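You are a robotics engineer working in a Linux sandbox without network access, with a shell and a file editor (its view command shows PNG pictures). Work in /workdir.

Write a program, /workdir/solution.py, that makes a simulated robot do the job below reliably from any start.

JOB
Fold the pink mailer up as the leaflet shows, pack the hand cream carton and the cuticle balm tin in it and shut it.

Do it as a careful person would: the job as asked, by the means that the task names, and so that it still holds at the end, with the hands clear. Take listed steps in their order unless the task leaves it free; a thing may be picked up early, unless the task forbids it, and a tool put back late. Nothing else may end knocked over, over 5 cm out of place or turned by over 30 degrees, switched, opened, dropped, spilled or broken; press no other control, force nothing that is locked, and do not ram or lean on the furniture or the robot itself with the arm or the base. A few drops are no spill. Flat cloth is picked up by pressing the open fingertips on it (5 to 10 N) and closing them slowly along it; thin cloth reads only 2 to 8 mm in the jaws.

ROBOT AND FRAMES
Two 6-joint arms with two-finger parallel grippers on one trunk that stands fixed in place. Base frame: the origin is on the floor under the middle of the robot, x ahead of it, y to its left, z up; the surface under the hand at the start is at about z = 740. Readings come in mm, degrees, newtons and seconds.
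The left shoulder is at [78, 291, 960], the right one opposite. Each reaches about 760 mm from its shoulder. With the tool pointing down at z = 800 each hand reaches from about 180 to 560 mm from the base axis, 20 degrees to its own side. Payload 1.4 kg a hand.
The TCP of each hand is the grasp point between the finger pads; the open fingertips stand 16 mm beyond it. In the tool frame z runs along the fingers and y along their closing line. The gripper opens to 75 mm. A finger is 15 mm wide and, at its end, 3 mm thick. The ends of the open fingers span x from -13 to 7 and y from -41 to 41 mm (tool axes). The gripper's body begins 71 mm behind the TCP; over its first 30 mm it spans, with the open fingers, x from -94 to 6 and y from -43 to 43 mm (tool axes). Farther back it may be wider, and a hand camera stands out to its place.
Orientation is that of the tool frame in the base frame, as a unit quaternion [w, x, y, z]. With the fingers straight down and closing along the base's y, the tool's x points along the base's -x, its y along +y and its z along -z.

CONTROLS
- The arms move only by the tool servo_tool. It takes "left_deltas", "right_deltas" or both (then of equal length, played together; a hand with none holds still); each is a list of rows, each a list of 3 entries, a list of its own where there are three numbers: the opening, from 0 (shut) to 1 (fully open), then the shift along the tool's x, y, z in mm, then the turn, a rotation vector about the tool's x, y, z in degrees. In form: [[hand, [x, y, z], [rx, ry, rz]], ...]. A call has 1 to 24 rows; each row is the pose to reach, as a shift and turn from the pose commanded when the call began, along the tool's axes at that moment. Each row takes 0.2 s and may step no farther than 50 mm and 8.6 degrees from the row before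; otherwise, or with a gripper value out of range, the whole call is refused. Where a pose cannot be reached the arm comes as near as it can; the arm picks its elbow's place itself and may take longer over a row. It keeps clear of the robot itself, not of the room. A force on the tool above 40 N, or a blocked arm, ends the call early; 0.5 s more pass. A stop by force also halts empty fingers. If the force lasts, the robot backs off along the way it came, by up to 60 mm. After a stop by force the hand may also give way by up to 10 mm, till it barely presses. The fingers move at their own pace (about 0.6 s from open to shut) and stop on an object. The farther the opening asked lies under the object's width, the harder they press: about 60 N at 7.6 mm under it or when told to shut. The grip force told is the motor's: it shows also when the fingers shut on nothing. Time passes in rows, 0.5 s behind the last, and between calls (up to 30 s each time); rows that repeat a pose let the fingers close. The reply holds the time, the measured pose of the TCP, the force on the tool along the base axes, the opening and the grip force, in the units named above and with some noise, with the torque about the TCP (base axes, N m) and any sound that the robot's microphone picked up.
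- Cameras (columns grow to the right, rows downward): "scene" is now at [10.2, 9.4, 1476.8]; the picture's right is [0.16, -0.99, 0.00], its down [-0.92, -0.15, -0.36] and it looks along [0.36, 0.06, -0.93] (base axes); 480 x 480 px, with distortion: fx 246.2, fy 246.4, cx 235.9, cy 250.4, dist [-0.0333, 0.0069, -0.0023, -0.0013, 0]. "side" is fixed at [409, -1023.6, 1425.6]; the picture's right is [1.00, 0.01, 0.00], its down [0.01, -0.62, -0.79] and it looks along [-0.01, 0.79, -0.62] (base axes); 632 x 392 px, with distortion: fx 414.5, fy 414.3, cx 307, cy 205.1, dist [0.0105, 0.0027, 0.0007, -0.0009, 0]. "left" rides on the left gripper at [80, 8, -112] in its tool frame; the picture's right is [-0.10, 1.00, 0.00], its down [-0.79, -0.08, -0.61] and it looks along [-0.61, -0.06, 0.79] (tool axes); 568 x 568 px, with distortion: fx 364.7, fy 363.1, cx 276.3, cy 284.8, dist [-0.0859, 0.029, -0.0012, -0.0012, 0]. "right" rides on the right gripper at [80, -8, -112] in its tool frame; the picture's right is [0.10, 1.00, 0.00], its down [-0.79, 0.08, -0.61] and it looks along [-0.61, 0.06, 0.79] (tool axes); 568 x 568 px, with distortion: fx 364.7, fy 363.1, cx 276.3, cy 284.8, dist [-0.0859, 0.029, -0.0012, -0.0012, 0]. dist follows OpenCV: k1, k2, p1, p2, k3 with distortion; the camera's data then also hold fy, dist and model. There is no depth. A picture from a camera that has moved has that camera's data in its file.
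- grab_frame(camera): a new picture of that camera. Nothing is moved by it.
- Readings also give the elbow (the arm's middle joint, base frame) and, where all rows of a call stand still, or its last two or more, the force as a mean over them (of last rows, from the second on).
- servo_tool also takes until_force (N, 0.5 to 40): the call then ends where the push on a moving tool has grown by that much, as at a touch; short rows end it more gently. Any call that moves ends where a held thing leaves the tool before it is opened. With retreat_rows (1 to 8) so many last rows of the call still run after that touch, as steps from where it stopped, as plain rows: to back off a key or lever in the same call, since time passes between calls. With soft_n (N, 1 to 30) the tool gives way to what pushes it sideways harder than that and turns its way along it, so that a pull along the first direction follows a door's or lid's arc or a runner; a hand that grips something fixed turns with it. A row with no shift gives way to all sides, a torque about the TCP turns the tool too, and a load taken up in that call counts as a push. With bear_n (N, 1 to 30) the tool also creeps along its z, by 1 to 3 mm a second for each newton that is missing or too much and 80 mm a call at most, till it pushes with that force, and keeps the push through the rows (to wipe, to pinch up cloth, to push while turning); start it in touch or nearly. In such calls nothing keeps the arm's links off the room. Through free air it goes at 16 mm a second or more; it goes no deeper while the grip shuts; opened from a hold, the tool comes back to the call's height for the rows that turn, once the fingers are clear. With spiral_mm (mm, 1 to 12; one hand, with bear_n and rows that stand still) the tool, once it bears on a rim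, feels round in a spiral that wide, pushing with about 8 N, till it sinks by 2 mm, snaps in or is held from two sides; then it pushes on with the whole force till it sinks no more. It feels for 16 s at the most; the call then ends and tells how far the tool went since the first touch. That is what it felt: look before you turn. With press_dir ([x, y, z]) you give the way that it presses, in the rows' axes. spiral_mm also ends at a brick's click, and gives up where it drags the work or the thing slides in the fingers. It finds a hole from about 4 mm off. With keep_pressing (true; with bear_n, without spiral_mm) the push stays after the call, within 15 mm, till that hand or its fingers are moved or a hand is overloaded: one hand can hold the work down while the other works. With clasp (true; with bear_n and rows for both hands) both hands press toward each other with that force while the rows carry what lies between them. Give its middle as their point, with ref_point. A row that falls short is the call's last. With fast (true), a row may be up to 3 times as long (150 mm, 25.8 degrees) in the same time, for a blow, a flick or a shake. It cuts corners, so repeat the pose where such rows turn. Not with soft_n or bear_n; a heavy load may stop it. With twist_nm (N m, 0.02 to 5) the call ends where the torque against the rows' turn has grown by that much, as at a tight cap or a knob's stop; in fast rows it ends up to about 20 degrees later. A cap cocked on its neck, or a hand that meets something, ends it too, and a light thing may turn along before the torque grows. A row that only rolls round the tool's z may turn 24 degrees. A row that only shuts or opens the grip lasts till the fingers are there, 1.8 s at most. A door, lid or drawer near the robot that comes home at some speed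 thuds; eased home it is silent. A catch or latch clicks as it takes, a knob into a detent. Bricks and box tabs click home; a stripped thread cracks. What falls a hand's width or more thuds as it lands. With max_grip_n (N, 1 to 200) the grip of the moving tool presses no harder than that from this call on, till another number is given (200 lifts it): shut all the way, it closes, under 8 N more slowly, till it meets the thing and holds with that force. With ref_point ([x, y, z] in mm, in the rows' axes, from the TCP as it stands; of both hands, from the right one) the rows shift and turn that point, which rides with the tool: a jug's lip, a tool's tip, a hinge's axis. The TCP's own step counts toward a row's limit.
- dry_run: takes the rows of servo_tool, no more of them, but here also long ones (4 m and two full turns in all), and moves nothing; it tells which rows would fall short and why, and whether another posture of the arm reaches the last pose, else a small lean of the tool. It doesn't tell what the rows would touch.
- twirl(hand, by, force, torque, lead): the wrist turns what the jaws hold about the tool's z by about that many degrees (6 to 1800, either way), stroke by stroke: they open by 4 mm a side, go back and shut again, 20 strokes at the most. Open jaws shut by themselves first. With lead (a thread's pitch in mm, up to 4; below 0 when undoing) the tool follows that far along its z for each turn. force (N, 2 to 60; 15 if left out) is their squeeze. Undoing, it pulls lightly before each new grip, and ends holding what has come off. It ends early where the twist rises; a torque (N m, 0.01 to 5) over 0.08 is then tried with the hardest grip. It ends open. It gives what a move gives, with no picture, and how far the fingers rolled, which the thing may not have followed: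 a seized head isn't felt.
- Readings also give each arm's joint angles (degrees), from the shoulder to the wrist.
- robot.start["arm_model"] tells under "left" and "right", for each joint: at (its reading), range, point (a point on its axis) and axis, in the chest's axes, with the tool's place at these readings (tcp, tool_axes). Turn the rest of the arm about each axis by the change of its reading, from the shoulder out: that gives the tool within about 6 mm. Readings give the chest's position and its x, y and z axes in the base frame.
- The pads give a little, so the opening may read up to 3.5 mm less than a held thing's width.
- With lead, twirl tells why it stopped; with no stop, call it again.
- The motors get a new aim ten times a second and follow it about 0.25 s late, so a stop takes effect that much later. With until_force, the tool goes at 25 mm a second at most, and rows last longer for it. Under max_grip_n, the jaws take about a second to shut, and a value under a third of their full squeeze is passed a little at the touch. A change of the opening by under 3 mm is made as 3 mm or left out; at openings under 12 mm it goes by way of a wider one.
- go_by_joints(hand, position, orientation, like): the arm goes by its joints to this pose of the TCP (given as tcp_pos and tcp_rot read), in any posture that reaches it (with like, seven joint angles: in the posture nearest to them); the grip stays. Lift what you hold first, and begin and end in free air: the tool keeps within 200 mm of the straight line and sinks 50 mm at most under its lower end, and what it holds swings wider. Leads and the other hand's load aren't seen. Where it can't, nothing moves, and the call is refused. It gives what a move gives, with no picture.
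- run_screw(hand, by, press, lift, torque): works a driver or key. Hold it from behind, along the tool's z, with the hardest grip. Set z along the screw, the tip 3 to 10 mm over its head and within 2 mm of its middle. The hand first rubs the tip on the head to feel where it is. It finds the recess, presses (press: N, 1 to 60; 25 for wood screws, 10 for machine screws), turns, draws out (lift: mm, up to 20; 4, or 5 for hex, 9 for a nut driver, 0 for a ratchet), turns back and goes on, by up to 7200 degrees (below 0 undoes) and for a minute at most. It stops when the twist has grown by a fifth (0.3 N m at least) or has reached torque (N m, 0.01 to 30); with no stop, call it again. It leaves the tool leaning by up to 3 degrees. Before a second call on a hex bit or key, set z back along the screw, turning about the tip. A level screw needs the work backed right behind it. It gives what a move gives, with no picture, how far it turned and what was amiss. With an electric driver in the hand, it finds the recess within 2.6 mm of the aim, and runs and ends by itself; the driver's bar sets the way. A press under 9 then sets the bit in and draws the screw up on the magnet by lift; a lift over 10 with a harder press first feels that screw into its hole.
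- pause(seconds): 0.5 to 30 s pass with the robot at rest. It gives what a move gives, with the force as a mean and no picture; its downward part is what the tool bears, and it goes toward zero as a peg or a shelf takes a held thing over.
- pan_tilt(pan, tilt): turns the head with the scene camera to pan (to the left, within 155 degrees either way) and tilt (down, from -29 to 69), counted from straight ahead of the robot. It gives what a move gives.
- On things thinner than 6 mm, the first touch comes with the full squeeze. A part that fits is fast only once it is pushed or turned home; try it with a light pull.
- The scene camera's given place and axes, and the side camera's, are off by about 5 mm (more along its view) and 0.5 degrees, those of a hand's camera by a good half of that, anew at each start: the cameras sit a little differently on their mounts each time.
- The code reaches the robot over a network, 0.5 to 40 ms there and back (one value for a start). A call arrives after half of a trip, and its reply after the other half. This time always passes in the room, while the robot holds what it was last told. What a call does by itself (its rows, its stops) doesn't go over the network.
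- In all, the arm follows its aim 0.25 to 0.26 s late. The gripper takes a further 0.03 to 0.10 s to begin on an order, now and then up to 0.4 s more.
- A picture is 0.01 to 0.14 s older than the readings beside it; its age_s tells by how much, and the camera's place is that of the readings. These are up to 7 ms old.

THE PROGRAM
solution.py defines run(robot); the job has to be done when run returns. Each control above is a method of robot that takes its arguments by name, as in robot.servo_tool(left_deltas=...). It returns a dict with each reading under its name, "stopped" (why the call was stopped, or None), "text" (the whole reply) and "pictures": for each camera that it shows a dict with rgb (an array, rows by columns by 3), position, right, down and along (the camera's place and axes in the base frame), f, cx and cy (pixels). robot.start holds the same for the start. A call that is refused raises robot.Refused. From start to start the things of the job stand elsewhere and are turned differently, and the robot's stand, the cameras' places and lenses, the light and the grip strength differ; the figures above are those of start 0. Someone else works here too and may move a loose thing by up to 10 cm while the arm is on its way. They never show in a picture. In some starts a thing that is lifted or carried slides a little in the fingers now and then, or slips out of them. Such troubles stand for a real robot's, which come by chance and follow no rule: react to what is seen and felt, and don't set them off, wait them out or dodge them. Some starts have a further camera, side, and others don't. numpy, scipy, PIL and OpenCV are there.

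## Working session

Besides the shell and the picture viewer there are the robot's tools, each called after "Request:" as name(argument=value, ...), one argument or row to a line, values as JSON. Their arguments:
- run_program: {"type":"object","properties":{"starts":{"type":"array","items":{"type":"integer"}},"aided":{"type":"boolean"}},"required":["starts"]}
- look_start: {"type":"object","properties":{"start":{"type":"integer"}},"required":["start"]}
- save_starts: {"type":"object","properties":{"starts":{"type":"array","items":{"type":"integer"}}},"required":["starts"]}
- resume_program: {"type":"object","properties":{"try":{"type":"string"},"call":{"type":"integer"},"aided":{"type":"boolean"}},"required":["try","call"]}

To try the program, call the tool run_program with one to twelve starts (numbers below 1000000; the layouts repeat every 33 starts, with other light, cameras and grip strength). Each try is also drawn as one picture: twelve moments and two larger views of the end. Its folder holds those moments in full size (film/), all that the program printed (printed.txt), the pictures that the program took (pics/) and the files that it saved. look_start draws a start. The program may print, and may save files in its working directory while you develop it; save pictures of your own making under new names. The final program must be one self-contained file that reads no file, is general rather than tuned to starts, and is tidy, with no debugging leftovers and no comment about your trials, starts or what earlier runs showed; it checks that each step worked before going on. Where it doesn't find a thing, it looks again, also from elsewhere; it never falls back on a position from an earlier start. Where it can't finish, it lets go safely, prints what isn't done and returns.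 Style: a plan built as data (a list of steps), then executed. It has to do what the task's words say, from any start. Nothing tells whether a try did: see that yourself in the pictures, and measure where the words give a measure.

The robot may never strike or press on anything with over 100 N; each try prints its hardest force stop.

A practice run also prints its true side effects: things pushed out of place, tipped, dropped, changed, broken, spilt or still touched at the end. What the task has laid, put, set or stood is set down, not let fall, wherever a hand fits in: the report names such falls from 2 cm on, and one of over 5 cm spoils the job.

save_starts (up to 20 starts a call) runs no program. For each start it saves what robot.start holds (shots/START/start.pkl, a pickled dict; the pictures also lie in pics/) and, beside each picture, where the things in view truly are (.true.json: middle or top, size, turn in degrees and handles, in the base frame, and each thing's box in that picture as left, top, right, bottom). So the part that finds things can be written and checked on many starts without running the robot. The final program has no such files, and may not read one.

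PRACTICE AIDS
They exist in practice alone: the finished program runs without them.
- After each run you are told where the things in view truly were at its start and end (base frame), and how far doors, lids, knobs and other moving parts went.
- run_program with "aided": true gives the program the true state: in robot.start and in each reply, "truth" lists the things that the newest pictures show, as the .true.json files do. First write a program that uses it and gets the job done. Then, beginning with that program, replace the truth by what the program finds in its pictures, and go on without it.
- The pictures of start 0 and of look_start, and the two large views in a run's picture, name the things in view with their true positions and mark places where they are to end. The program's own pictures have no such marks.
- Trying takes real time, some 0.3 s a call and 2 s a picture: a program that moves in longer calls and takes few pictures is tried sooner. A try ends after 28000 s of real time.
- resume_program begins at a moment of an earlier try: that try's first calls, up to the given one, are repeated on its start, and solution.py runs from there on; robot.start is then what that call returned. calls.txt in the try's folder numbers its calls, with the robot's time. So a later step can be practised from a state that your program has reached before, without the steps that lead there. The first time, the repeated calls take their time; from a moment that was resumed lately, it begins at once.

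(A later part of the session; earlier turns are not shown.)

```bash
cd /workdir; cat src/d_*.py src/e_*.py src/f_*.py
```

```text
# ========================================================================================================= mailer

CARD = 3.0
WALL, LID, SIDE_WALL, RIDGE, FRONT = 56.5, 109.5, 93.3, 163.1, -56.5
TUCK = 229.2

Panel = namedtuple('Panel', 'parent hinge outward outline')


def arc(u, v, radius, first, last):
    return [(u + radius * cos(a), v + radius * sin(a)) for a in np.linspace(first, last, 4)]


def mirrored(half):
    return half + [(-u, v) for u, v in half[::-1]]


def blank_panels():
    """The panels of the flat blank, each after the one that it hangs on."""
    panels = {
        'floor': Panel(None, None, None, mirrored([(SIDE_WALL, -WALL), (SIDE_WALL, WALL)])),
        'front': Panel('floor', (0, -WALL), (0, -1), mirrored(arc(0, -119, 10, 75, 0) + [(90, -119), (90, -WALL)])),
        'back': Panel('floor', (0, WALL), (0, 1), mirrored([(90, WALL), (90, TUCK - LID)])),
        'lid': Panel('back', (0, TUCK - LID), (0, 1), mirrored([(82, TUCK - LID), (82, TUCK)])),
        'tuck': Panel('lid', (0, TUCK), (0, 1), mirrored([(78, TUCK)] + arc(58, 265, 20, 0, 90)))}
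    ear = [(90, 117), (118, 115.3), (142, 101.7), (142, 63.5), (138.5, 60), (90, 60)]
    wing = [(82, 121.5), (90, 122.5), (100, 126.2), (114.2, 137), (125.7, 151.2), (136, 169.5), (136, 203), (82, 221)]
    for hand, k in SIDE.items():
        for name, parent, outline in (
                ('front ear', 'front', [(u, -v) for u, v in ear]), ('back ear', 'back', ear), ('wing', 'lid', wing),
                ('outer', 'floor', [(SIDE_WALL, -58), (156.3, -58), (156.3, 58), (SIDE_WALL, 58)]),
                ('top', f'{hand} outer', [(156.3, -54), (RIDGE, -54), (RIDGE, 54), (156.3, 54)]),
                ('inner', f'{hand} top', [(RIDGE, -54), (223, -51.5), (223, 51.5), (RIDGE, 54)])):
            panels[f'{hand} {name}'] = Panel(parent, (k * outline[0][0], 0), (k, 0), [(k * u, v) for u, v in outline])
    return {name: panel._replace(outline=np.array(panel.outline, float)) for name, panel in panels.items()}


PANELS = blank_panels()
CREASES = list(PANELS)[1:]
SLOT = {name: 3 + i for i, name in enumerate(CREASES)}      # a state is the floor's x, y and turn, then the creases


def changed(state, angles):
    state = state.copy()
    for name, angle in angles.items():
        state[SLOT[name]] = angle
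    return state


def panel_frames(state):
    """Where each panel is: a frame that takes its points from the flat blank into the room."""
    frames = {'floor': frame_at(state)}
    for name in CREASES:
        panel = PANELS[name]
        parent, hinge = frames[panel.parent], np.array([*panel.hinge, CARD / 2])
        fold = turn([panel.outward[1], -panel.outward[0], 0], state[SLOT[name]])
        frames[name] = Frame(parent.point(*(hinge - fold @ hinge)), parent.axes @ fold)
    return frames


def panel_corners(state, z=CARD / 2):
    return [frame.origin + np.c_[panel.outline, np.full(len(panel.outline), z)] @ frame.axes.T
            for panel, frame in zip(PANELS.values(), panel_frames(state).values())]


def rim_samples():
    """Points along the panels' edges: u, v, the outward normal, the panel, and whether the edge is a cut one."""
    samples = []
    for index, (name, panel) in enumerate(PANELS.items()):
        hinges = [p for p in PANELS.values() if p.parent and (p is panel or p.parent == name)]
        ring = panel.outline if cv2.contourArea(np.float32(panel.outline), True) > 0 else panel.outline[::-1]
        for a, b in zip(ring, np.roll(ring, -1, 0)):
            span, along = length(b - a) - 5, unit(b - a)
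            cut = all(abs(np.dot((a + b) / 2 - p.hinge, p.outward)) > .5 for p in hinges)
            for s in np.linspace(0, span, int(span / 5) + 1) if span >= 1 else []:
                u, v = a + along * (s + 2.5)
                if not (abs(u) > 222 and 14 < abs(v) < 44):     # the tabs
                    samples.append([u, v, along[1], -along[0], index, cut])
    return np.array(samples)


RIM = rim_samples()


def placed(frames, points, index):
    """Points of the flat blank, each on the panel of that index, in the room."""
    axes, origins = np.array([f.axes for f in frames.values()]), np.array([f.origin for f in frames.values()])
    return np.einsum('nij,nj->ni', axes[index], points) + origins[index]


def first_hit(frames, origin, rays, skip):
    """How far along each ray the first panel lies, leaving out the panel of index skip."""
    nearest = np.full(len(rays), np.inf)
    for index, (panel, frame) in enumerate(zip(PANELS.values(), frames.values())):
        start, along = frame.local(origin), rays @ frame.axes
        far = (np.array([[0], [CARD]]) - start[2]) / np.where(np.abs(along[:, 2]) < 1e-9, 1e-9, along[:, 2])
        u, v = ((start[i] + along[:, i] * far)[..., None] for i in (0, 1))
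        (u0, v0), (u1, v1) = panel.outline.T, np.roll(panel.outline, -1, 0).T
        crossings = ((v0 > v) != (v1 > v)) & (u < u0 + (v - v0) * (u1 - u0) / (v1 - v0 + 1e-9))
        hit = (crossings.sum(-1) % 2 == 1) & (far > 0) & (skip != index)
        nearest = np.minimum(nearest, np.where(hit, far, np.inf).min(0))
    return nearest


# ========================================================================================================= vision

CELL, MAP_CORNER, MAP_SIZE = 4.0, np.array([0.0, -900.0]), (250, 450)     # a map of the table; its rows run along x
HAND_SLACK, SCENE_SLACK = np.r_[.7, .7, .7, 1, 1, 1], np.r_[1, 1, 1, .5, .5, .5]


def to_cells(p):
    return ((np.asarray(p)[..., :2] - MAP_CORNER) / CELL)[..., ::-1]


def map_points(z=TABLE):
    x, y = np.indices(MAP_SIZE) * CELL + MAP_CORNER[:, None, None]
    return np.stack([x, y, np.full(MAP_SIZE, z)], -1)


def sample(image, pixels, outside=np.nan):
    x, y = np.float32(pixels[..., 0]), np.float32(pixels[..., 1])
    return cv2.remap(image, x, y, cv2.INTER_LINEAR, borderValue=(outside,) * 4)


def nudged(place, by):
    return place[0] + by[:3], from_rotvec(by[3:] / LEVER) @ place[1]


class View:
    """A picture and its camera's place, which may be off by about `slack`."""

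    def __init__(self, picture, place, slack):
        self.place, self.slack = place, np.array(slack, float)
        self.focal = np.array([picture['f'], picture.get('fy', picture['f'])])
        self.centre, self.dist = np.array([picture['cx'], picture['cy']]), np.array(picture.get('dist', [0.0] * 5))
        self.rgb = cv2.GaussianBlur(np.float32(picture['rgb']), (0, 0), .8)
        red, green, blue = np.moveaxis(self.rgb, -1, 0)
        self.light = (red + green + blue) / 3
        self.lit = self.light > .45 * np.percentile(self.light, 85)      # the hands are dark
        pink = (red + blue - 2 * green) / (3 * self.light + 150)
        self.pink = np.float32((pink - np.clip(np.percentile(pink[self.lit], 15) + .005, -.04, .005)) / .1)
        self.card = np.float32(np.where(self.pink > .5, 1, np.where(self.lit, -1, 0)))
        warmth, verdure = np.log((red + 20) / (blue + 20)), np.log((green + 20) / (red + 20))
        wood = (self.card < 0) & (warmth > np.percentile(warmth[self.card < 0], 93) - .2)
        cool = np.median(warmth[wood]) - warmth
        self.wood = np.float32((self.card < 0) & (np.abs(cool) < .18) & (self.light > .7 * np.median(self.light[wood])))
        self.pale, self.gold = np.clip(cool / .12 - 1, 0, 1) * (self.pink < .5), np.clip(-cool / .15 - 1, 0, 1)
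        self.teal = np.clip((verdure - np.median(verdure[wood]) - .23) / .08, 0, 1)

    def project(self, points, place=None):
        at, look = place or self.place
        seen = (points - at) @ look
        x, y = (seen[..., i] / np.maximum(seen[..., 2], 1e-3) for i in (0, 1))
        k1, k2, p1, p2, k3 = self.dist
        r2 = np.minimum(x * x + y * y, 3.0)
        gain = 1 + r2 * (k1 + r2 * (k2 + r2 * k3))
        return self.centre + self.focal * np.stack([x * gain + 2 * p1 * x * y + p2 * (r2 + 2 * x * x),
                                                    y * gain + 2 * p2 * x * y + p1 * (r2 + 2 * y * y)], -1)

    def rays(self, pixels, place=None):
        matrix = np.array([[self.focal[0], 0, self.centre[0]], [0, self.focal[1], self.centre[1]], [0, 0, 1]])
        flat = cv2.undistortPoints(np.reshape(pixels, (-1, 1, 2)).astype(float), matrix, self.dist).reshape(-1, 2)
        return np.c_[flat, np.ones(len(flat))] @ (place or self.place)[1].T

    def shadow(self, points):
        """The places on the table that these points hide."""
        at = self.place[0]
        return at + (points - at) * ((TABLE - at[2]) / np.minimum(points[:, 2:] - at[2], -20))

    def from_above(self, image, z=TABLE):
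        return sample(image, self.project(map_points(z)), 0)


def outline_map(view, state):
    """The cells of the table's map that the mailer covers in this view."""
    covered = np.zeros(MAP_SIZE, np.float32)
    for corners in panel_corners(state):
        cv2.fillPoly(covered, [np.int32(to_cells(view.shadow(corners)) * 8)], 1, shift=3)
    return covered


def search_mailer(view, state, turns):
    """The pose, anywhere on the table and turned by one of `turns`, that covers the pink in the view best."""
    seen = view.from_above(view.card)
    for tried in (turns, (-3, 0, 3), (-1.5, 0, 1.5)):
        found = []
        for by in tried:
            turned = np.r_[state[:2], state[2] + by, state[3:]]
            covered = outline_map(view, turned)
            x, y, w, h = cv2.boundingRect(np.uint8(covered))
            scores = cv2.matchTemplate(np.pad(seen, 30), covered[y:y + h, x:x + w], cv2.TM_CCORR)
            _, score, _, (column, row) = cv2.minMaxLoc(scores)
            turned[:2] += CELL * np.array([row - 30 - y, column - 30 - x])
            found.append((score / covered.sum(), score, turned))
        share, _, state = max(found, key=lambda f: f[1])
    return state, share


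Rim = namedtuple('Rim', 'points index normal kind pixels weight', defaults=(None, None))
OUTLINE, CUT, SHADE = range(3)      # an edge shows against the table, as a line of bare card, or as a change of shade


def visible_rim(state, view, place, chosen=RIM):
    """The points of the panels' edges that a view should show."""
    frames, index, (at, look) = panel_frames(state), chosen[:, 4].astype(int), place
    points, normal = np.c_[chosen[:, :2], np.full(len(chosen), CARD / 2)], np.c_[chosen[:, 2:4], np.zeros(len(chosen))]
    where = placed(frames, points, index)
    pixels, depth = view.project(where, place), (where - at) @ look[:, 2]
    along, out, up = (view.project(placed(frames, points + d, index), place) - pixels
                      for d in (np.cross(UP, normal), normal, UP * CARD))
    scale = np.linalg.norm(along, axis=1)
    across = np.c_[along[:, 1], -along[:, 0]] / (scale[:, None] + 1e-9)
    across *= np.sign((out * across).sum(1))[:, None]
    band = (up * across).sum(1)
    facing = np.sign(((at - where) * (placed(frames, points + UP, index) - where)).sum(1))
    size = np.array(view.light.shape[::-1])
    keep = (depth > 30) & ((pixels > 4) & (pixels < size - 4)).all(1) & (scale * depth / view.focal[0] > .3)
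    points, index, across, band, facing, cut, where, pixels, depth = (
        a[keep] for a in (points, index, across, band, facing, chosen[:, 5] > 0, where, pixels, depth))
    if not keep.any():
        return Rim(points, index, across, index)
    rays = np.vstack([where - at] + [view.rays(pixels + across * k, place) for k in (2.5, 6)])
    before, *beside = first_hit(frames, at, rays, np.tile(index, 3)).reshape(3, -1)
    behind = np.minimum(*beside)
    kind = np.where(np.isinf(behind), OUTLINE, np.where(cut & (-band * facing > .7), CUT, SHADE))
    points[:, 2] += np.where(kind == CUT, 0, np.where(cut, facing, np.sign(band))) * CARD / 2
    keep = (before > 1 - 1 / depth) & (behind > depth + 8)
    return Rim(points[keep], index[keep], across[keep], kind[keep])


def match_rim(state, view, place, reach, chosen=RIM):
    """The visible rim, with the edges that the picture has within `reach` pixels of it."""
    rim = visible_rim(state, view, place, chosen)
    if not len(rim.index):
        return rim._replace(pixels=rim.normal, weight=np.zeros(0))
    pixels = view.project(placed(panel_frames(state), rim.points, rim.index), place)
    steps = np.arange(-reach - 3, reach + 3.1, .5)
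    lines = pixels[:, None] + rim.normal[:, None] * steps[None, :, None]
    pink, light, card = (sample(image, lines) for image in (view.pink, view.light, view.card))
    outline = (pink[:, 3:-9] - pink[:, 9:-3]) / .35 * (light[:, 9:-3] > .4 * light[:, 3:-9])
    flanks = np.minimum(pink[:, :-12], pink[:, 12:])
    cut = (flanks - pink[:, 6:-6]) / .12 * (flanks > .5)
    shade = np.abs(light[:, 3:-9] - light[:, 9:-3]) / (2 * light[:, 6:-6] + 1) / .025 * (flanks > .5)
    strength = np.nan_to_num(np.choose(rim.kind[:, None], [outline, cut, shade]))
    steps, rows = steps[6:-6], np.arange(len(pixels))
    best = np.clip((strength * (1 - .4 * (steps / reach) ** 2)).argmax(1), 1, len(steps) - 2)
    low, peak, high = (strength[rows, best + k] for k in (-1, 0, 1))
    offset = steps[best] + .5 * np.clip(.5 * (low - high) / np.minimum(low - 2 * peak + high, -1e-6), -1, 1)
    hidden = (np.abs(np.nan_to_num(card[:, reach * 2:-reach * 2])) < .5).mean(1) > .4
    weight = np.where(peak > 1, np.array([1, .7, .25])[rim.kind], np.where(hidden, np.nan, 0))
    return rim._replace(pixels=pixels + rim.normal * offset[:, None], weight=weight)


Fit = namedtuple('Fit', 'state places information matched share')


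def fit_mailer(state, slack, views, reaches=(14, 9, 5, 3, 3)):
    """Move the mailer (each of its numbers by about `slack`) and the cameras till its edges lie on the pictures'."""
    size = len(state)
    first, slack = np.r_[state, np.zeros(6 * len(views))], np.concatenate([slack] + [view.slack for view in views])
    now, free = first.copy(), np.flatnonzero(slack)

    def places(y):
        return [nudged(view.place, by) for view, by in zip(views, y[size:].reshape(-1, 6))]

    def misses(y, rims):
        frames = panel_frames(y)
        return np.concatenate([((view.project(placed(frames, rim.points, rim.index), place) - rim.pixels)
                                * rim.normal).sum(1) for view, place, rim in zip(views, places(y), rims)])

    for reach in reaches:
        rims = [match_rim(now, view, place, max(2, round(reach * view.focal[0] / 365)))
                for view, place in zip(views, places(now))]
        miss, found = misses(now, rims), np.concatenate([rim.weight for rim in rims])
        jac = np.array([(misses(now + .01 * np.eye(len(now))[k], rims) - miss) / .01 for k in free]).T
        step = np.zeros(len(free))
        for _ in range(5):
            weight = np.nan_to_num(found) / (1 + ((miss + jac @ step) * 5 / reach) ** 2) / (reach / 2) ** 2
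            information = jac.T @ (jac * weight[:, None])
            step = -np.linalg.solve(information + np.diag(slack[free] ** -2),
                                    jac.T @ (weight * miss) + (now - first)[free] / slack[free] ** 2)
        now[free] += step
    good = (found > 0) & (np.abs(miss + jac @ step) < 1.5)
    return Fit(now[:size], places(now), information, int(good.sum()), good.sum() / max(1, np.isfinite(found).sum()))


def carried_by(name):
    """The indices of a panel and of all that hang on it."""
    return [list(PANELS).index(name)] + [i for n, p in PANELS.items() if p.parent == name for i in carried_by(n)]


def search_crease(state, views, name, angles):
    """Of these angles of a crease, the one that the views bear out best, with a slight liking for the expected one."""
    chosen, scores = RIM[np.isin(RIM[:, 4], carried_by(name))], []
    seen = [view.from_above(view.card) for view in views]
    for angle in angles:
        tried, score = changed(state, {name: angle}), -abs(angle - state[SLOT[name]]) / 30
        for view, card in zip(views, seen):
            rim = match_rim(tried, view, view.place, 3, chosen)
            score += np.nansum(np.where(rim.weight == 0, -.3, rim.weight)) + (outline_map(view, tried) * card).sum() / 8
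        scores.append(score)
    return angles[int(np.argmax(scores))]


Sighting = namedtuple('Sighting', 'hand posture mount camera information')


def calibrate_arms(arms, sightings, first):
    """Fit both arms' calibrations to sightings of the blank, which lies near the pose `first`; gives its pose."""
    size, pose = len(CAL_MEAN), first.copy()
    for sweep in range(5):
        normal, blank = np.diag(np.r_[CAL_SIGMA, CAL_SIGMA, 5, 5, .8] ** -2), frame_at(pose)
        right = -normal @ np.concatenate([arms[hand].cal - CAL_MEAN for hand in HANDS] + [pose - first])
        for seen in sightings:
            (at, look), change = arms[seen.hand].camera(*seen.posture, seen.mount)
            seen_at, seen_look = blank.point(*seen.camera[0]), blank.axes @ seen.camera[1]
            error = np.r_[at - seen_at, LEVER * to_rotvec(look @ seen_look.T)]
            jac, start = np.zeros((6, len(right))), HANDS.index(seen.hand) * size
            jac[:, start:start + size] = change
            jac[:2, -3:-1] = -np.eye(2)
            jac[:, -1] = -np.radians(np.r_[np.cross(UP, seen_at - blank.origin), 0, 0, LEVER])
            wobble = change[:, :6] * [.1, .05, .05, .1, .15, .15]
            spread = np.linalg.inv(seen.information + 1e-3 * np.eye(6)) + wobble @ wobble.T + .1 * np.eye(6)
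            weight = np.linalg.inv(spread)
            weight /= 1 + (error @ weight @ error / 20 if sweep > 1 else 0)
            normal += jac.T @ weight @ jac
            right -= jac.T @ weight @ error
        step = np.linalg.solve(normal, right)
        for i, hand in enumerate(HANDS):
            arms[hand].cal = arms[hand].cal + step[i * size:(i + 1) * size]
        pose += step[-3:]
    return pose


# ================================================================================================ bench and things

Thing = namedtuple('Thing', 'name outline height width mark u')      # u is where it goes in the box
CARTON = Thing('hand cream carton', np.array(mirrored([(45, -18), (45, 18)])), 20, 36, 'teal', -33)
TIN = Thing('cuticle balm tin', 24.5 * np.array([heading(a)[:2] for a in range(0, 360, 15)]), 18, 49, 'gold', 25)


def search_thing(view, bench, thing, pose, radius, floor=0):
    """The pose within `radius` at which the view shows the thing best, and how well (1 at best)."""
    mark = getattr(view, thing.mark)
    evidence = np.maximum(view.pale, mark)
    evidence = np.float32(np.where(view.lit, 2 * evidence - 1, mark))
    top, at = TABLE + floor + thing.height, view.place[0]
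    for radius, cell, turns in ((radius, 3, range(0, 180, 10)), (9, 1, range(-9, 10))):
        half, margin = int(radius / cell), int(85 / cell)
        x, y = (np.indices((2 * (half + margin) + 1,) * 2) - half - margin) * cell + pose[:2, None, None]
        points = np.stack([x, y, np.full(x.shape, top)], -1)
        pixels, on_bench = view.project(points), bench.room(points[margin:-margin, margin:-margin]) > 0
        seen, marked, found = sample(evidence, pixels, 0), sample(mark, pixels, 0), []
        parallax = (at[:2] - pose[:2]) * thing.height / (at[2] - TABLE - floor)
        for yaw in pose[2] + np.array(turns if thing is CARTON else [0]):
            corners = thing.outline @ turn(UP, yaw)[:2, :2].T
            hull = cv2.convexHull(np.int32((np.r_[corners, corners + parallax][:, ::-1] / cell + margin) * 16))
            inside = cv2.fillConvexPoly(np.zeros((2 * margin + 1,) * 2, np.uint8), hull, 255, cv2.LINE_AA, 4) / 255
            ring = cv2.dilate(inside, cv2.getStructuringElement(cv2.MORPH_ELLIPSE, (18 // cell + 1,) * 2)) - inside
            shape = cv2.matchTemplate(seen, np.float32(inside / inside.sum() - ring / ring.sum()) / 2, cv2.TM_CCORR)
            colour = cv2.matchTemplate(marked, np.float32(inside / inside.sum()), cv2.TM_CCORR)
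            _, score, _, (column, row) = cv2.minMaxLoc(shape * np.clip(colour / .04, 0, 1) * on_bench)
            found.append((score, np.r_[pose[:2] + cell * np.array([row - half, column - half]), yaw]))
        score, pose = max(found, key=lambda f: f[0])
    return pose, score


def read_map(chart, points, outside):
    return sample(chart, to_cells(points).reshape(-1, *np.shape(points)[-2:-1] or [1], 2), outside).squeeze()


class Bench:
    """The bench top as the scene camera shows it: where it ends and where something else stands on it."""

    def __init__(self, view, state):
        card = view.from_above(view.card) > .5
        wood = view.from_above(view.wood) > .5
        _, parts = cv2.connectedComponents(cv2.morphologyEx(np.uint8(wood | card), cv2.MORPH_OPEN, np.ones((5, 5))))
        bare = parts == np.bincount(parts[outline_map(view, state) > 0], minlength=2)[1:].argmax() + 1
        wood = cv2.morphologyEx(np.uint8(bare & wood), cv2.MORPH_OPEN, np.ones((5, 5)))
        top = cv2.fillConvexPoly(np.zeros(MAP_SIZE, np.uint8), cv2.convexHull(cv2.findNonZero(wood)), 1)
        free = cv2.morphologyEx(np.uint8(bare), cv2.MORPH_CLOSE, np.ones((23, 23))) & top
        taken = cv2.morphologyEx(top & ~free, cv2.MORPH_OPEN, np.ones((13, 13)))
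        self.room_map = CELL * cv2.distanceTransform(free, cv2.DIST_L2, 5)
        self.gap_map = CELL * cv2.distanceTransform(1 - taken, cv2.DIST_L2, 5)
        self.edge = MAP_CORNER[0] + CELL * top[:, int(to_cells([0, 0])[0])].argmax()

    def room(self, points):
        """How far these points lie inside the bare part of the top."""
        return read_map(self.room_map, points, 0)

    def gap(self, points):
        """How far these points lie from whatever else stands on the top."""
        return read_map(self.gap_map, points, 999)
```

```bash
cd /workdir; cat src/g_*.py src/h_*.py
```

```text
# ======================================================================================================== looking

PARKED = {hand: np.array([290, -SIDE[hand] * 520, 975.0]) for hand in HANDS}
MIDDLE = (0, 78, 0)                                 # of the flat blank


def calibration_poses(arm, blank, count):
    """Postures as unlike each other as can be, from which the hand's camera sees the flat blank well."""
    random, found = np.random.default_rng(0), []
    for roll, side, lean, far, *target in random.uniform([-105, -50, -15, 210, -70, 10], [105, 50, 45, 300, 70, 130],
                                                         (40 * count, 6)):
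        target = blank.point(*target, 0)
        out = arm.outward(target)
        tool = turn(out, side) @ arm.radial(target, lean) @ turn(UP, roll)
        sight = tool @ [-.61, 0, .79]
        tip = target - far * sight - tool @ [80, 0, -128]
        if sight[2] < -.55 and (tip + HAND_HULL @ tool.T)[:, 2].min() > TABLE + 70 and clear_of_plate(tip, tool, 25):
            q = arm.solve(tip, tool)
            if q is not None and q[2] > 45 and q[3] < 84 and abs(q[5]) < 112:
                found.append((q, tip, tool))
    joints, chosen = np.array([q for q, _, _ in found]) * [3, 2, 2, 1, 1, .5], [0]
    while len(chosen) < min(count, len(found)):
        chosen.append(int(np.linalg.norm(joints[:, None] - joints[chosen], axis=2).min(1).argmax()))
    return [found[k][1:] for k in sorted(chosen, key=lambda k: found[k][0][5])]


class Job:
    """Takes the pictures, and keeps what they have shown: the bench, the mailer's state and the things' poses."""

    def __init__(self, robot):
        self.bot, self.tries = Bot(robot), Counter()
        self.state = self.scene_place = self.bench = self.lead = self.depth = None
        self.things, self.moved = {}, set()

    @property
    def box(self):
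        return frame_at(self.state)

    def angle(self, name):
        return self.state[SLOT[name]]

    def expect(self, angles):
        """Note where creases should come to rest; the next look seeks them over their whole range."""
        self.state = changed(self.state, angles)
        self.moved |= set(angles)

    def picture(self, camera):
        return self.bot.call('grab_frame', camera=camera)['pictures'][camera]

    def mount(self, hand, picture):
        (tcp, tool), (at, look) = read_pose(self.bot.readings, hand), read_camera(picture)
        return (at - tcp) @ tool, tool.T @ look

    def view(self, camera):
        picture = self.picture(camera)
        if camera == 'scene':
            return View(picture, self.scene_place or read_camera(picture), SCENE_SLACK)
        place = self.bot.arm[camera].camera(*self.bot.posture(camera), self.mount(camera, picture))[0]
        return View(picture, place, HAND_SLACK)

    def park(self, hands=HANDS):
        """Take the hands out to the sides, where they hide nothing from the scene camera."""
        self.bot.move({hand: [self.bot.via(hand, PARKED[hand], self.bot.arm[hand].radial(PARKED[hand], 10), 75)]
                       for hand in hands}, step=45)

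    def find_blank(self):
        view = self.view('scene')
        flat, _ = search_mailer(view, np.r_[420, 0, 0, np.zeros(len(CREASES))], range(0, 360, 6))
        fit = fit_mailer(flat, np.r_[10, 10, 4, np.zeros(len(CREASES))], [view])
        if fit.share < .6:
            raise Trouble('the flat blank is not in sight')
        return fit.state, view

    def sight_blank(self, hand, state, reach):
        """Where the hand's camera is, as the flat blank tells it."""
        picture, blank = self.picture(hand), frame_at(state)
        posture, mount = self.bot.posture(hand), self.mount(hand, picture)
        view = View(picture, self.bot.arm[hand].camera(*posture, mount)[0], np.full(6, reach / 3))
        fit = fit_mailer(state, np.zeros(len(state)), [view], np.geomspace(reach, 3, 6))
        at, look = fit.places[0]
        if fit.share > .6 and fit.matched > 40:
            return Sighting(hand, posture, mount, (blank.local(at), blank.axes.T @ look), fit.information)

    def calibrate(self):
        """Learn where the hands and the cameras truly are, from many views of the flat blank."""
        self.scene_place = None
        self.bot.call('pan_tilt', pan=0, tilt=66)
        self.park()
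        first, _ = self.find_blank()
        state, sightings = first.copy(), []
        for hand in HANDS:
            self.bot.arm[hand].cal = CAL_MEAN.copy()
            for k, (tip, tool) in enumerate(calibration_poses(self.bot.arm[hand], frame_at(first), 14)):
                with suppress(Trouble):
                    self.bot.move({hand: [Way(tip, tool, free=True)]}, step=45)
                seen = self.sight_blank(hand, state, 40 if k < 4 else 20)
                if seen:
                    sightings.append(seen)
                    state[:3] = calibrate_arms(self.bot.arm, sightings, first[:3])
            self.park([hand])
        last, view = self.find_blank()
        if length(last[:2] - first[:2]) > 2.5 or abs(wrap(last[2] - first[2])) > 1:
            raise Trouble('the blank has been moved')
        if min(sum(seen.hand == hand for seen in sightings) for hand in HANDS) < 8:
            raise Trouble('too few views show the blank')
        view.slack = np.r_[6, 6, 8, 3, 3, 3]
        self.state, self.scene_place = state, fit_mailer(state, np.zeros(len(state)), [view]).places[0]
        view.place = self.scene_place
        self.bench = Bench(view, state)
        self.depth = max(390, self.bench.edge + 100)
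        self.lead = 'left' if 80 < state[2] % 360 < 260 else 'right'
        self.park()
        self.find_things([view])

    def find_things(self, views):
        for thing in (CARTON, TIN):
            pose, score = max((search_thing(view, self.bench, thing, np.r_[450, 0, 0], 650) for view in views),
                              key=lambda found: found[1])
            if score > .45:
                self.things[thing.name] = pose

    def lookout(self, hand):
        """Where a hand's camera sees the whole mailer, aslant from its own side."""
        corners = np.vstack(panel_corners(self.state))[:, :2]
        centre = np.r_[(corners.min(0) + corners.max(0)) / 2, TABLE]
        tip = np.array([np.clip(centre[0] - 75, 270, 420), centre[1] - SIDE[hand] * 225, TABLE + 200])
        out = unit((tip - centre) * [1, 1, 0])
        return self.bot.via(hand, tip, tool_axes(-out * sin(28) - UP * cos(28), out), 75)

    def fitted(self, state, views, shift=6):
        slack = np.r_[shift, shift, shift / 3, [10 if name in self.moved else 3 for name in CREASES]]
        fit = fit_mailer(state, slack, views)
        return fit._replace(state=np.r_[fit.state[:3], np.maximum(fit.state[3:], 0)])

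    def look(self):
        """Bring the mailer's state up to date from both hands' cameras and the scene camera."""
        self.bot.move({hand: [self.lookout(hand)] for hand in HANDS}, step=40, grip=200)
        self.interpret([self.view(camera) for camera in (*HANDS, 'scene')])

    def interpret(self, views):
        sought = search_mailer(views[-1], self.state, range(-30, 31, 6))[0]
        fit = max((self.fitted(state, views) for state in (self.state, sought)), key=lambda fit: fit.matched)
        state = fit.state
        for name in (name for name in CREASES if name in self.moved):
            state = changed(state, {name: search_crease(state, views, name, np.arange(0, 121, 5))})
        fit = max(fit, self.fitted(state, views), key=lambda fit: fit.matched)
        if fit.share < .45:
            raise Trouble('the mailer is not seen as expected')
        self.state, self.moved = fit.state, set()

    def refine(self, hand):
        """Check from close by that the mailer lies where it was seen, and take its pose from there."""
        view = self.view(hand)
        view.slack = 2.5 * HAND_SLACK
        fit = fit_mailer(self.state, np.r_[2.5, 2.5, .8, np.where(self.state[3:] > 5, 5, .5)], [view])
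        if fit.share < .45:
            raise Trouble('the mailer is not where it was seen')
        self.state = np.r_[fit.state[:3], self.state[3:]]


# ================================================================================================== the flat blank

DRAG_SPOTS = mirrored([(116, -88), (116, 88), (125, 0), (190, 0), (106, 183)]) + [(0, 255)]


def press(point, tool, force):
    """Waypoints that set the shut fingertips gently on a point and bear down on it."""
    return [Way(point + 27 * UP, tool, 0), Way(point + 6 * UP, rows=2), Way(point, rows=2), Way(push=-force * UP)]


def let_up(bot, hand, by):
    tip, tool = bot.aim[hand]
    return [Way(push=NO_PUSH), Way(tip - tool[:, 2] * by)]


def rise(bot, hand, by):
    """Waypoints that stop pushing where the fingertips have got to, and lift them."""
    tip = np.r_[bot.tip(hand)[0][:2], bot.aim[hand][0][2]]
    return [Way(tip, push=NO_PUSH), Way(tip + by * UP)]


def across(tool, towards):
    """The fingers' closing line, in the sense that points along `towards`."""
    return tool[:, 1] * np.sign(tool[:, 1] @ towards)


class Crease(Frame):
    """Axes under a crease: along it towards the robot, out into its flap, and up."""

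    def __init__(self, box, at, out):
        out = box.vector(*out, 0)
        along = np.cross(out, UP)
        super().__init__(box.point(*at, 0), np.c_[-np.sign(along[0]) * along, out, UP])

    def leaning(self, lean, back):
        """The tool, leaning out over the flap and back towards the robot."""
        return tool_axes(-self.vector(sin(back), sin(lean) * cos(back), cos(lean) * cos(back)), self.axes[:, 0])

    def ray(self, angle):
        return self.vector(0, cos(angle), sin(angle))

    def under(self, angle, radius, push=0, tool=None):
        """The fingertips against the flap's outer face when it stands at that angle."""
        inward = self.ray(angle + 90)
        return Way(self.point(0, 0, CARD / 2) + radius * self.ray(angle) - 4 * inward, tool, 0, push * inward)


def sideways_pose(job):
    """The blank before the robot with its front wall towards the lead hand, as the long walls are folded."""
    k = SIDE[job.lead]
    return np.array([job.depth, -k * 65, job.state[2] + wrap(90 - 90 * k - job.state[2])])


def off_pose(job, goal):
    error = goal - job.state[:3]
    return max(abs(error[0]) / 22, abs(error[1]) / 35, abs(error[2]) / 7)


def drag_path(now, goal, turning):
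    """Frames of the blank as its middle goes straight to its goal, and a little beyond as the fingertips slip."""
    first, last = frame_at(now).point(*MIDDLE), frame_at(goal).point(*MIDDLE)
    turns = [turn(UP, now[2] + (goal[2] - now[2]) * t * turning) for t in np.linspace(0, 1.15, 21)]
    return [Frame(middle - axes @ MIDDLE, axes) for middle, axes in zip(np.linspace(first, first + 1.15 * (last - first), 21), turns)]


def plan_drag(job, goal):
    """The spots for the two fingertips that take the blank farthest along its path, and that part of the path."""
    arms, outline = job.bot.arm, np.c_[RIM[::4, :2], np.zeros(len(RIM[::4]))]
    for turning in (1, .5, 0):
        path = drag_path(job.state[:3], goal, turning)
        gaps = [job.bench.gap(frame.origin + outline @ frame.axes.T).min() for frame in path]
        if min(gaps) >= min(gaps[0] - 3, 15) or length(path[0].point(*MIDDLE) - path[-1].point(*MIDDLE)) < 25:
            break
    tracks = {spot: np.array([frame.point(*spot, CARD) for frame in path]) for spot in DRAG_SPOTS}
    usable, wrists, plans = {}, {}, []
    for (spot, track), hand in product(tracks.items(), HANDS):
        tools = np.array([arms[hand].radial(p) for p in track])
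        usable[spot, hand] = (job.bench.room(track) > 15) & [230 < arms[hand].reach(p) < 570 and p[0] > 235
                                                             and clear_of_plate(p, tool, 8) for p, tool in zip(track, tools)]
        wrists[spot, hand] = track + tools @ WRIST
    for left, right in product(DRAG_SPOTS, repeat=2):
        fine = (usable[left, 'left'] & usable[right, 'right'] & (tracks[left][:, 1] - tracks[right][:, 1] > 120)
                & (np.linalg.norm(wrists[left, 'left'] - wrists[right, 'right'], axis=1) > 175))
        count = int(np.cumprod(fine).sum())
        if count > 2 and length(np.subtract(left, right)) > 200:
            strain = max(abs(arms[hand].reach(p) - 350) for hand, spot in zip(HANDS, (left, right))
                         for p in tracks[spot][:count])
            plans.append((count - strain / 150, left, right, count))
    if not plans:
        raise Trouble('the hands cannot take the blank along')
    _, left, right, count = max(plans)
    return {'left': tracks[left][:count], 'right': tracks[right][:count]}, path[count - 1]


def drag_blank(job, force=7):
    """Slide and turn the blank under two fingertips."""
    bot = job.bot
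    tracks, end = plan_drag(job, sideways_pose(job))
    bot.move({hand: [bot.via(hand, track[0] + 70 * UP, bot.arm[hand].radial(track[0]))] for hand, track in tracks.items()})
    job.refine(min(HANDS, key=lambda hand: bot.arm[hand].reach(tracks[hand][0])))
    paths = {hand: press(track[0], bot.arm[hand].radial(track[0]), force) for hand, track in tracks.items()}
    for hand, track in tracks.items():
        track = track[np.linspace(0, len(track) - 1, 2 + len(track) // 3).round().astype(int)]
        pushes = [force * (.6 * step / (length(step) + 2) - UP) for step in np.diff(track, axis=0)]
        paths[hand] += [Way(push=pushes[0])] + [Way(p, bot.arm[hand].radial(p), push=push)
                                                for p, push in zip(track[1:], pushes)]
    bot.move(paths, step=15)
    moved = np.r_[end.origin[:2] - job.state[:2], wrap(bearing(end.axes[:, 0]) - job.state[2])]
    job.state[:3] += moved / 1.15
    bot.move({hand: rise(bot, hand, 50) for hand in HANDS})


def lift_flap(job, hand, name, at, span, back=0, roll=41):
    """Raise a flat flap: one finger stands behind its crease, the other grips its edge, and the hand rolls."""
    bot, out = job.bot, PANELS[name].outward
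    crease = Crease(job.box, at, out)
    tool = crease.leaning(2, back)
    bot.move({hand: [bot.via(hand, crease.point(0, 30, 120), tool, 75), Way(crease.point(0, 30, 50), tool)]})
    job.refine(hand)
    crease = Crease(job.box, at, out)

    def way(behind, z, angle, gap, width, push=None, rows=1):
        tool = crease.leaning(-angle, max(back, (angle - 8) * .3))
        return Way(crease.point(0, -behind, z) + across(tool, crease.ray(0)) * gap / 2, tool, width, push, rows)

    def rolled(angle, width, push=None, rows=1):
        return way(7, 3, angle, span + 7 * cos(angle), width, push, rows)

    wide = min(75, span + 12.5)
    bot.move({hand: [way(9, 7, -2, wide, wide)]})
    bot.settle(hand)
    bot.move({hand: [way(9, 2, -2, wide, wide), Way(push=-14 * UP)]})
    first = job.angle(name)
    job.expect({name: first + 15})
    bot.move({hand: [way(8, 2, -2, span + 8, 0, rows=3), way(7, 2, -2, span + 7, 0, -20 * UP, 2)]
              + [rolled(angle, 0) for angle in (10, .6 * roll, roll)] + [Way(rows=8)] * int(first > 7)}, step=18, grip=18)
    bot.move({hand: [rolled(roll, 75, rows=3), Way(push=NO_PUSH), way(-3, 50, roll / 2, span + 7, 75),
                     Way(crease.point(0, 50, 120), crease.leaning(2, max(back, 8)))]})


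def lift_front(job):
    lift_flap(job, job.lead, 'front', (-35 * SIDE[job.lead], -WALL), 62.5)


def lift_tuck(job):
    lift_flap(job, OTHER[job.lead], 'tuck', (-20 * SIDE[job.lead], TUCK), 56)


def raise_back(job, top=76):
    """Pinch the tuck flap and swing the lid up by it, pulling it straight so that only the back wall's crease gives."""
    bot, lead, hand = job.bot, job.lead, OTHER[job.lead]
    first, flap = job.angle('back'), job.angle('tuck')
    back = Crease(job.box, (0, WALL), (0, 1))
    tool = back.leaning(-42, 8)

    def pinch(angle, tuck, width, force=0, out=0, rows=1):
        frame = panel_frames(changed(job.state, {'back': angle, 'lid': job.angle('lid') + 8 * force, 'tuck': tuck}))['tuck']
        tip = frame.point(-25 * SIDE[lead], TUCK + 36, CARD / 2 + max(0, width / 2 - 9)) + out * back.ray(angle)
        return Way(tip, back.leaning(90 - max(36, angle + tuck), 20), width,
                   force * (2 * back.ray(angle) + 1.5 * back.ray(angle + 90)), rows)

    start = pinch(first, flap, 38, out=50)
    bot.move({lead: [bot.via(lead, back.point(0, -75, 100), tool)], hand: [bot.via(hand, start.tip + 70 * UP, start.tool)]})
    job.refine(lead)
    back = Crease(job.box, (0, WALL), (0, 1))
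    bot.move({lead: press(back.point(10, -35, CARD), tool, 14), hand: [pinch(first, flap, 38, out=45)]})
    bot.settle(hand)
    bot.move({hand: [pinch(first, flap, 38, rows=4), pinch(first, max(flap, 34), 0, rows=5)]}, grip=25)
    job.expect({'back': 42})
    bot.move({hand: [pinch(angle, 30 - angle / 5, 0, 1) for angle in np.linspace(first + 6, top, 8)]}, step=25)
    bot.wait(7)
    bot.move({hand: [pinch(angle, 30 - angle / 5, 0, .3) for angle in np.linspace(top, 48, 3)]
              + [pinch(44, 25, 36, rows=3), pinch(44, 25, 36, out=45)]}, step=25)
    bot.move({lead: let_up(bot, lead, 70)})


def fold_walls(job, over=144):
    """Fold the front and the back wall well past upright and hold them there, as the card springs back."""
    bot, lead, other = job.bot, job.lead, OTHER[job.lead]
    front = Crease(job.box, (0, -WALL), (0, -1))
    tool, high = front.leaning(-10, 10), np.vstack(panel_corners(job.state))[:, 2].max() - TABLE + 40
    bot.move({lead: [bot.via(lead, front.point(0, 150, 120), front.leaning(35, 5))],
              other: [bot.via(other, front.point(25, -270, high), tool), bot.via(other, front.point(0, -85, high), tool)]})
    job.refine(lead)
    front, back = Crease(job.box, (0, -WALL), (0, -1)), Crease(job.box, (0, WALL), (0, 1))
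    first = job.angle('front') - 10
    start = front.under(first, 48, tool=front.leaning(52, 5))
    bot.move({lead: [start._replace(tip=start.tip + 45 * front.ray(0))], other: press(front.point(-5, -80, CARD), tool, 12)})
    bot.settle(lead)
    job.expect({'front': 83})
    bot.move({lead: [start] + [front.under(a, 48 - max(0, a - 90) / 9, 3 + a / 60, front.leaning(50 + a / 8, 5))
                               for a in np.linspace(first + 15, over, 7)] + [Way(push=-10 * UP)]}, step=20)
    first = job.angle('back') - 12
    start = back.under(first, 46, tool=back.leaning(58, 3))
    bot.move({other: let_up(bot, other, 40) + [bot.via(other, front.point(0, -85, high), tool),
                                               bot.via(other, back.point(0, 190, high), back.leaning(30, 3)),
                                               Way(back.point(0, 190, 60), start.tool), Way(back.point(0, 110, 30))]})
    job.expect({'back': 80})
    bot.move({other: [start] + [back.under(a, 46, 2 + a / 30, back.leaning(58 - max(0, a - 60) / 6, 5))
                                for a in np.linspace(first + 15, over, 6)] + [back.under(over, 46, 10)]}, step=20)
    bot.wait(9)
    bot.move({hand: [crease.under(a, 46) for a in np.linspace(130, 62, 4)] + [Way(crease.point(0, 110, 70))]
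              for hand, crease in ((lead, front), (other, back))}, step=20)
```

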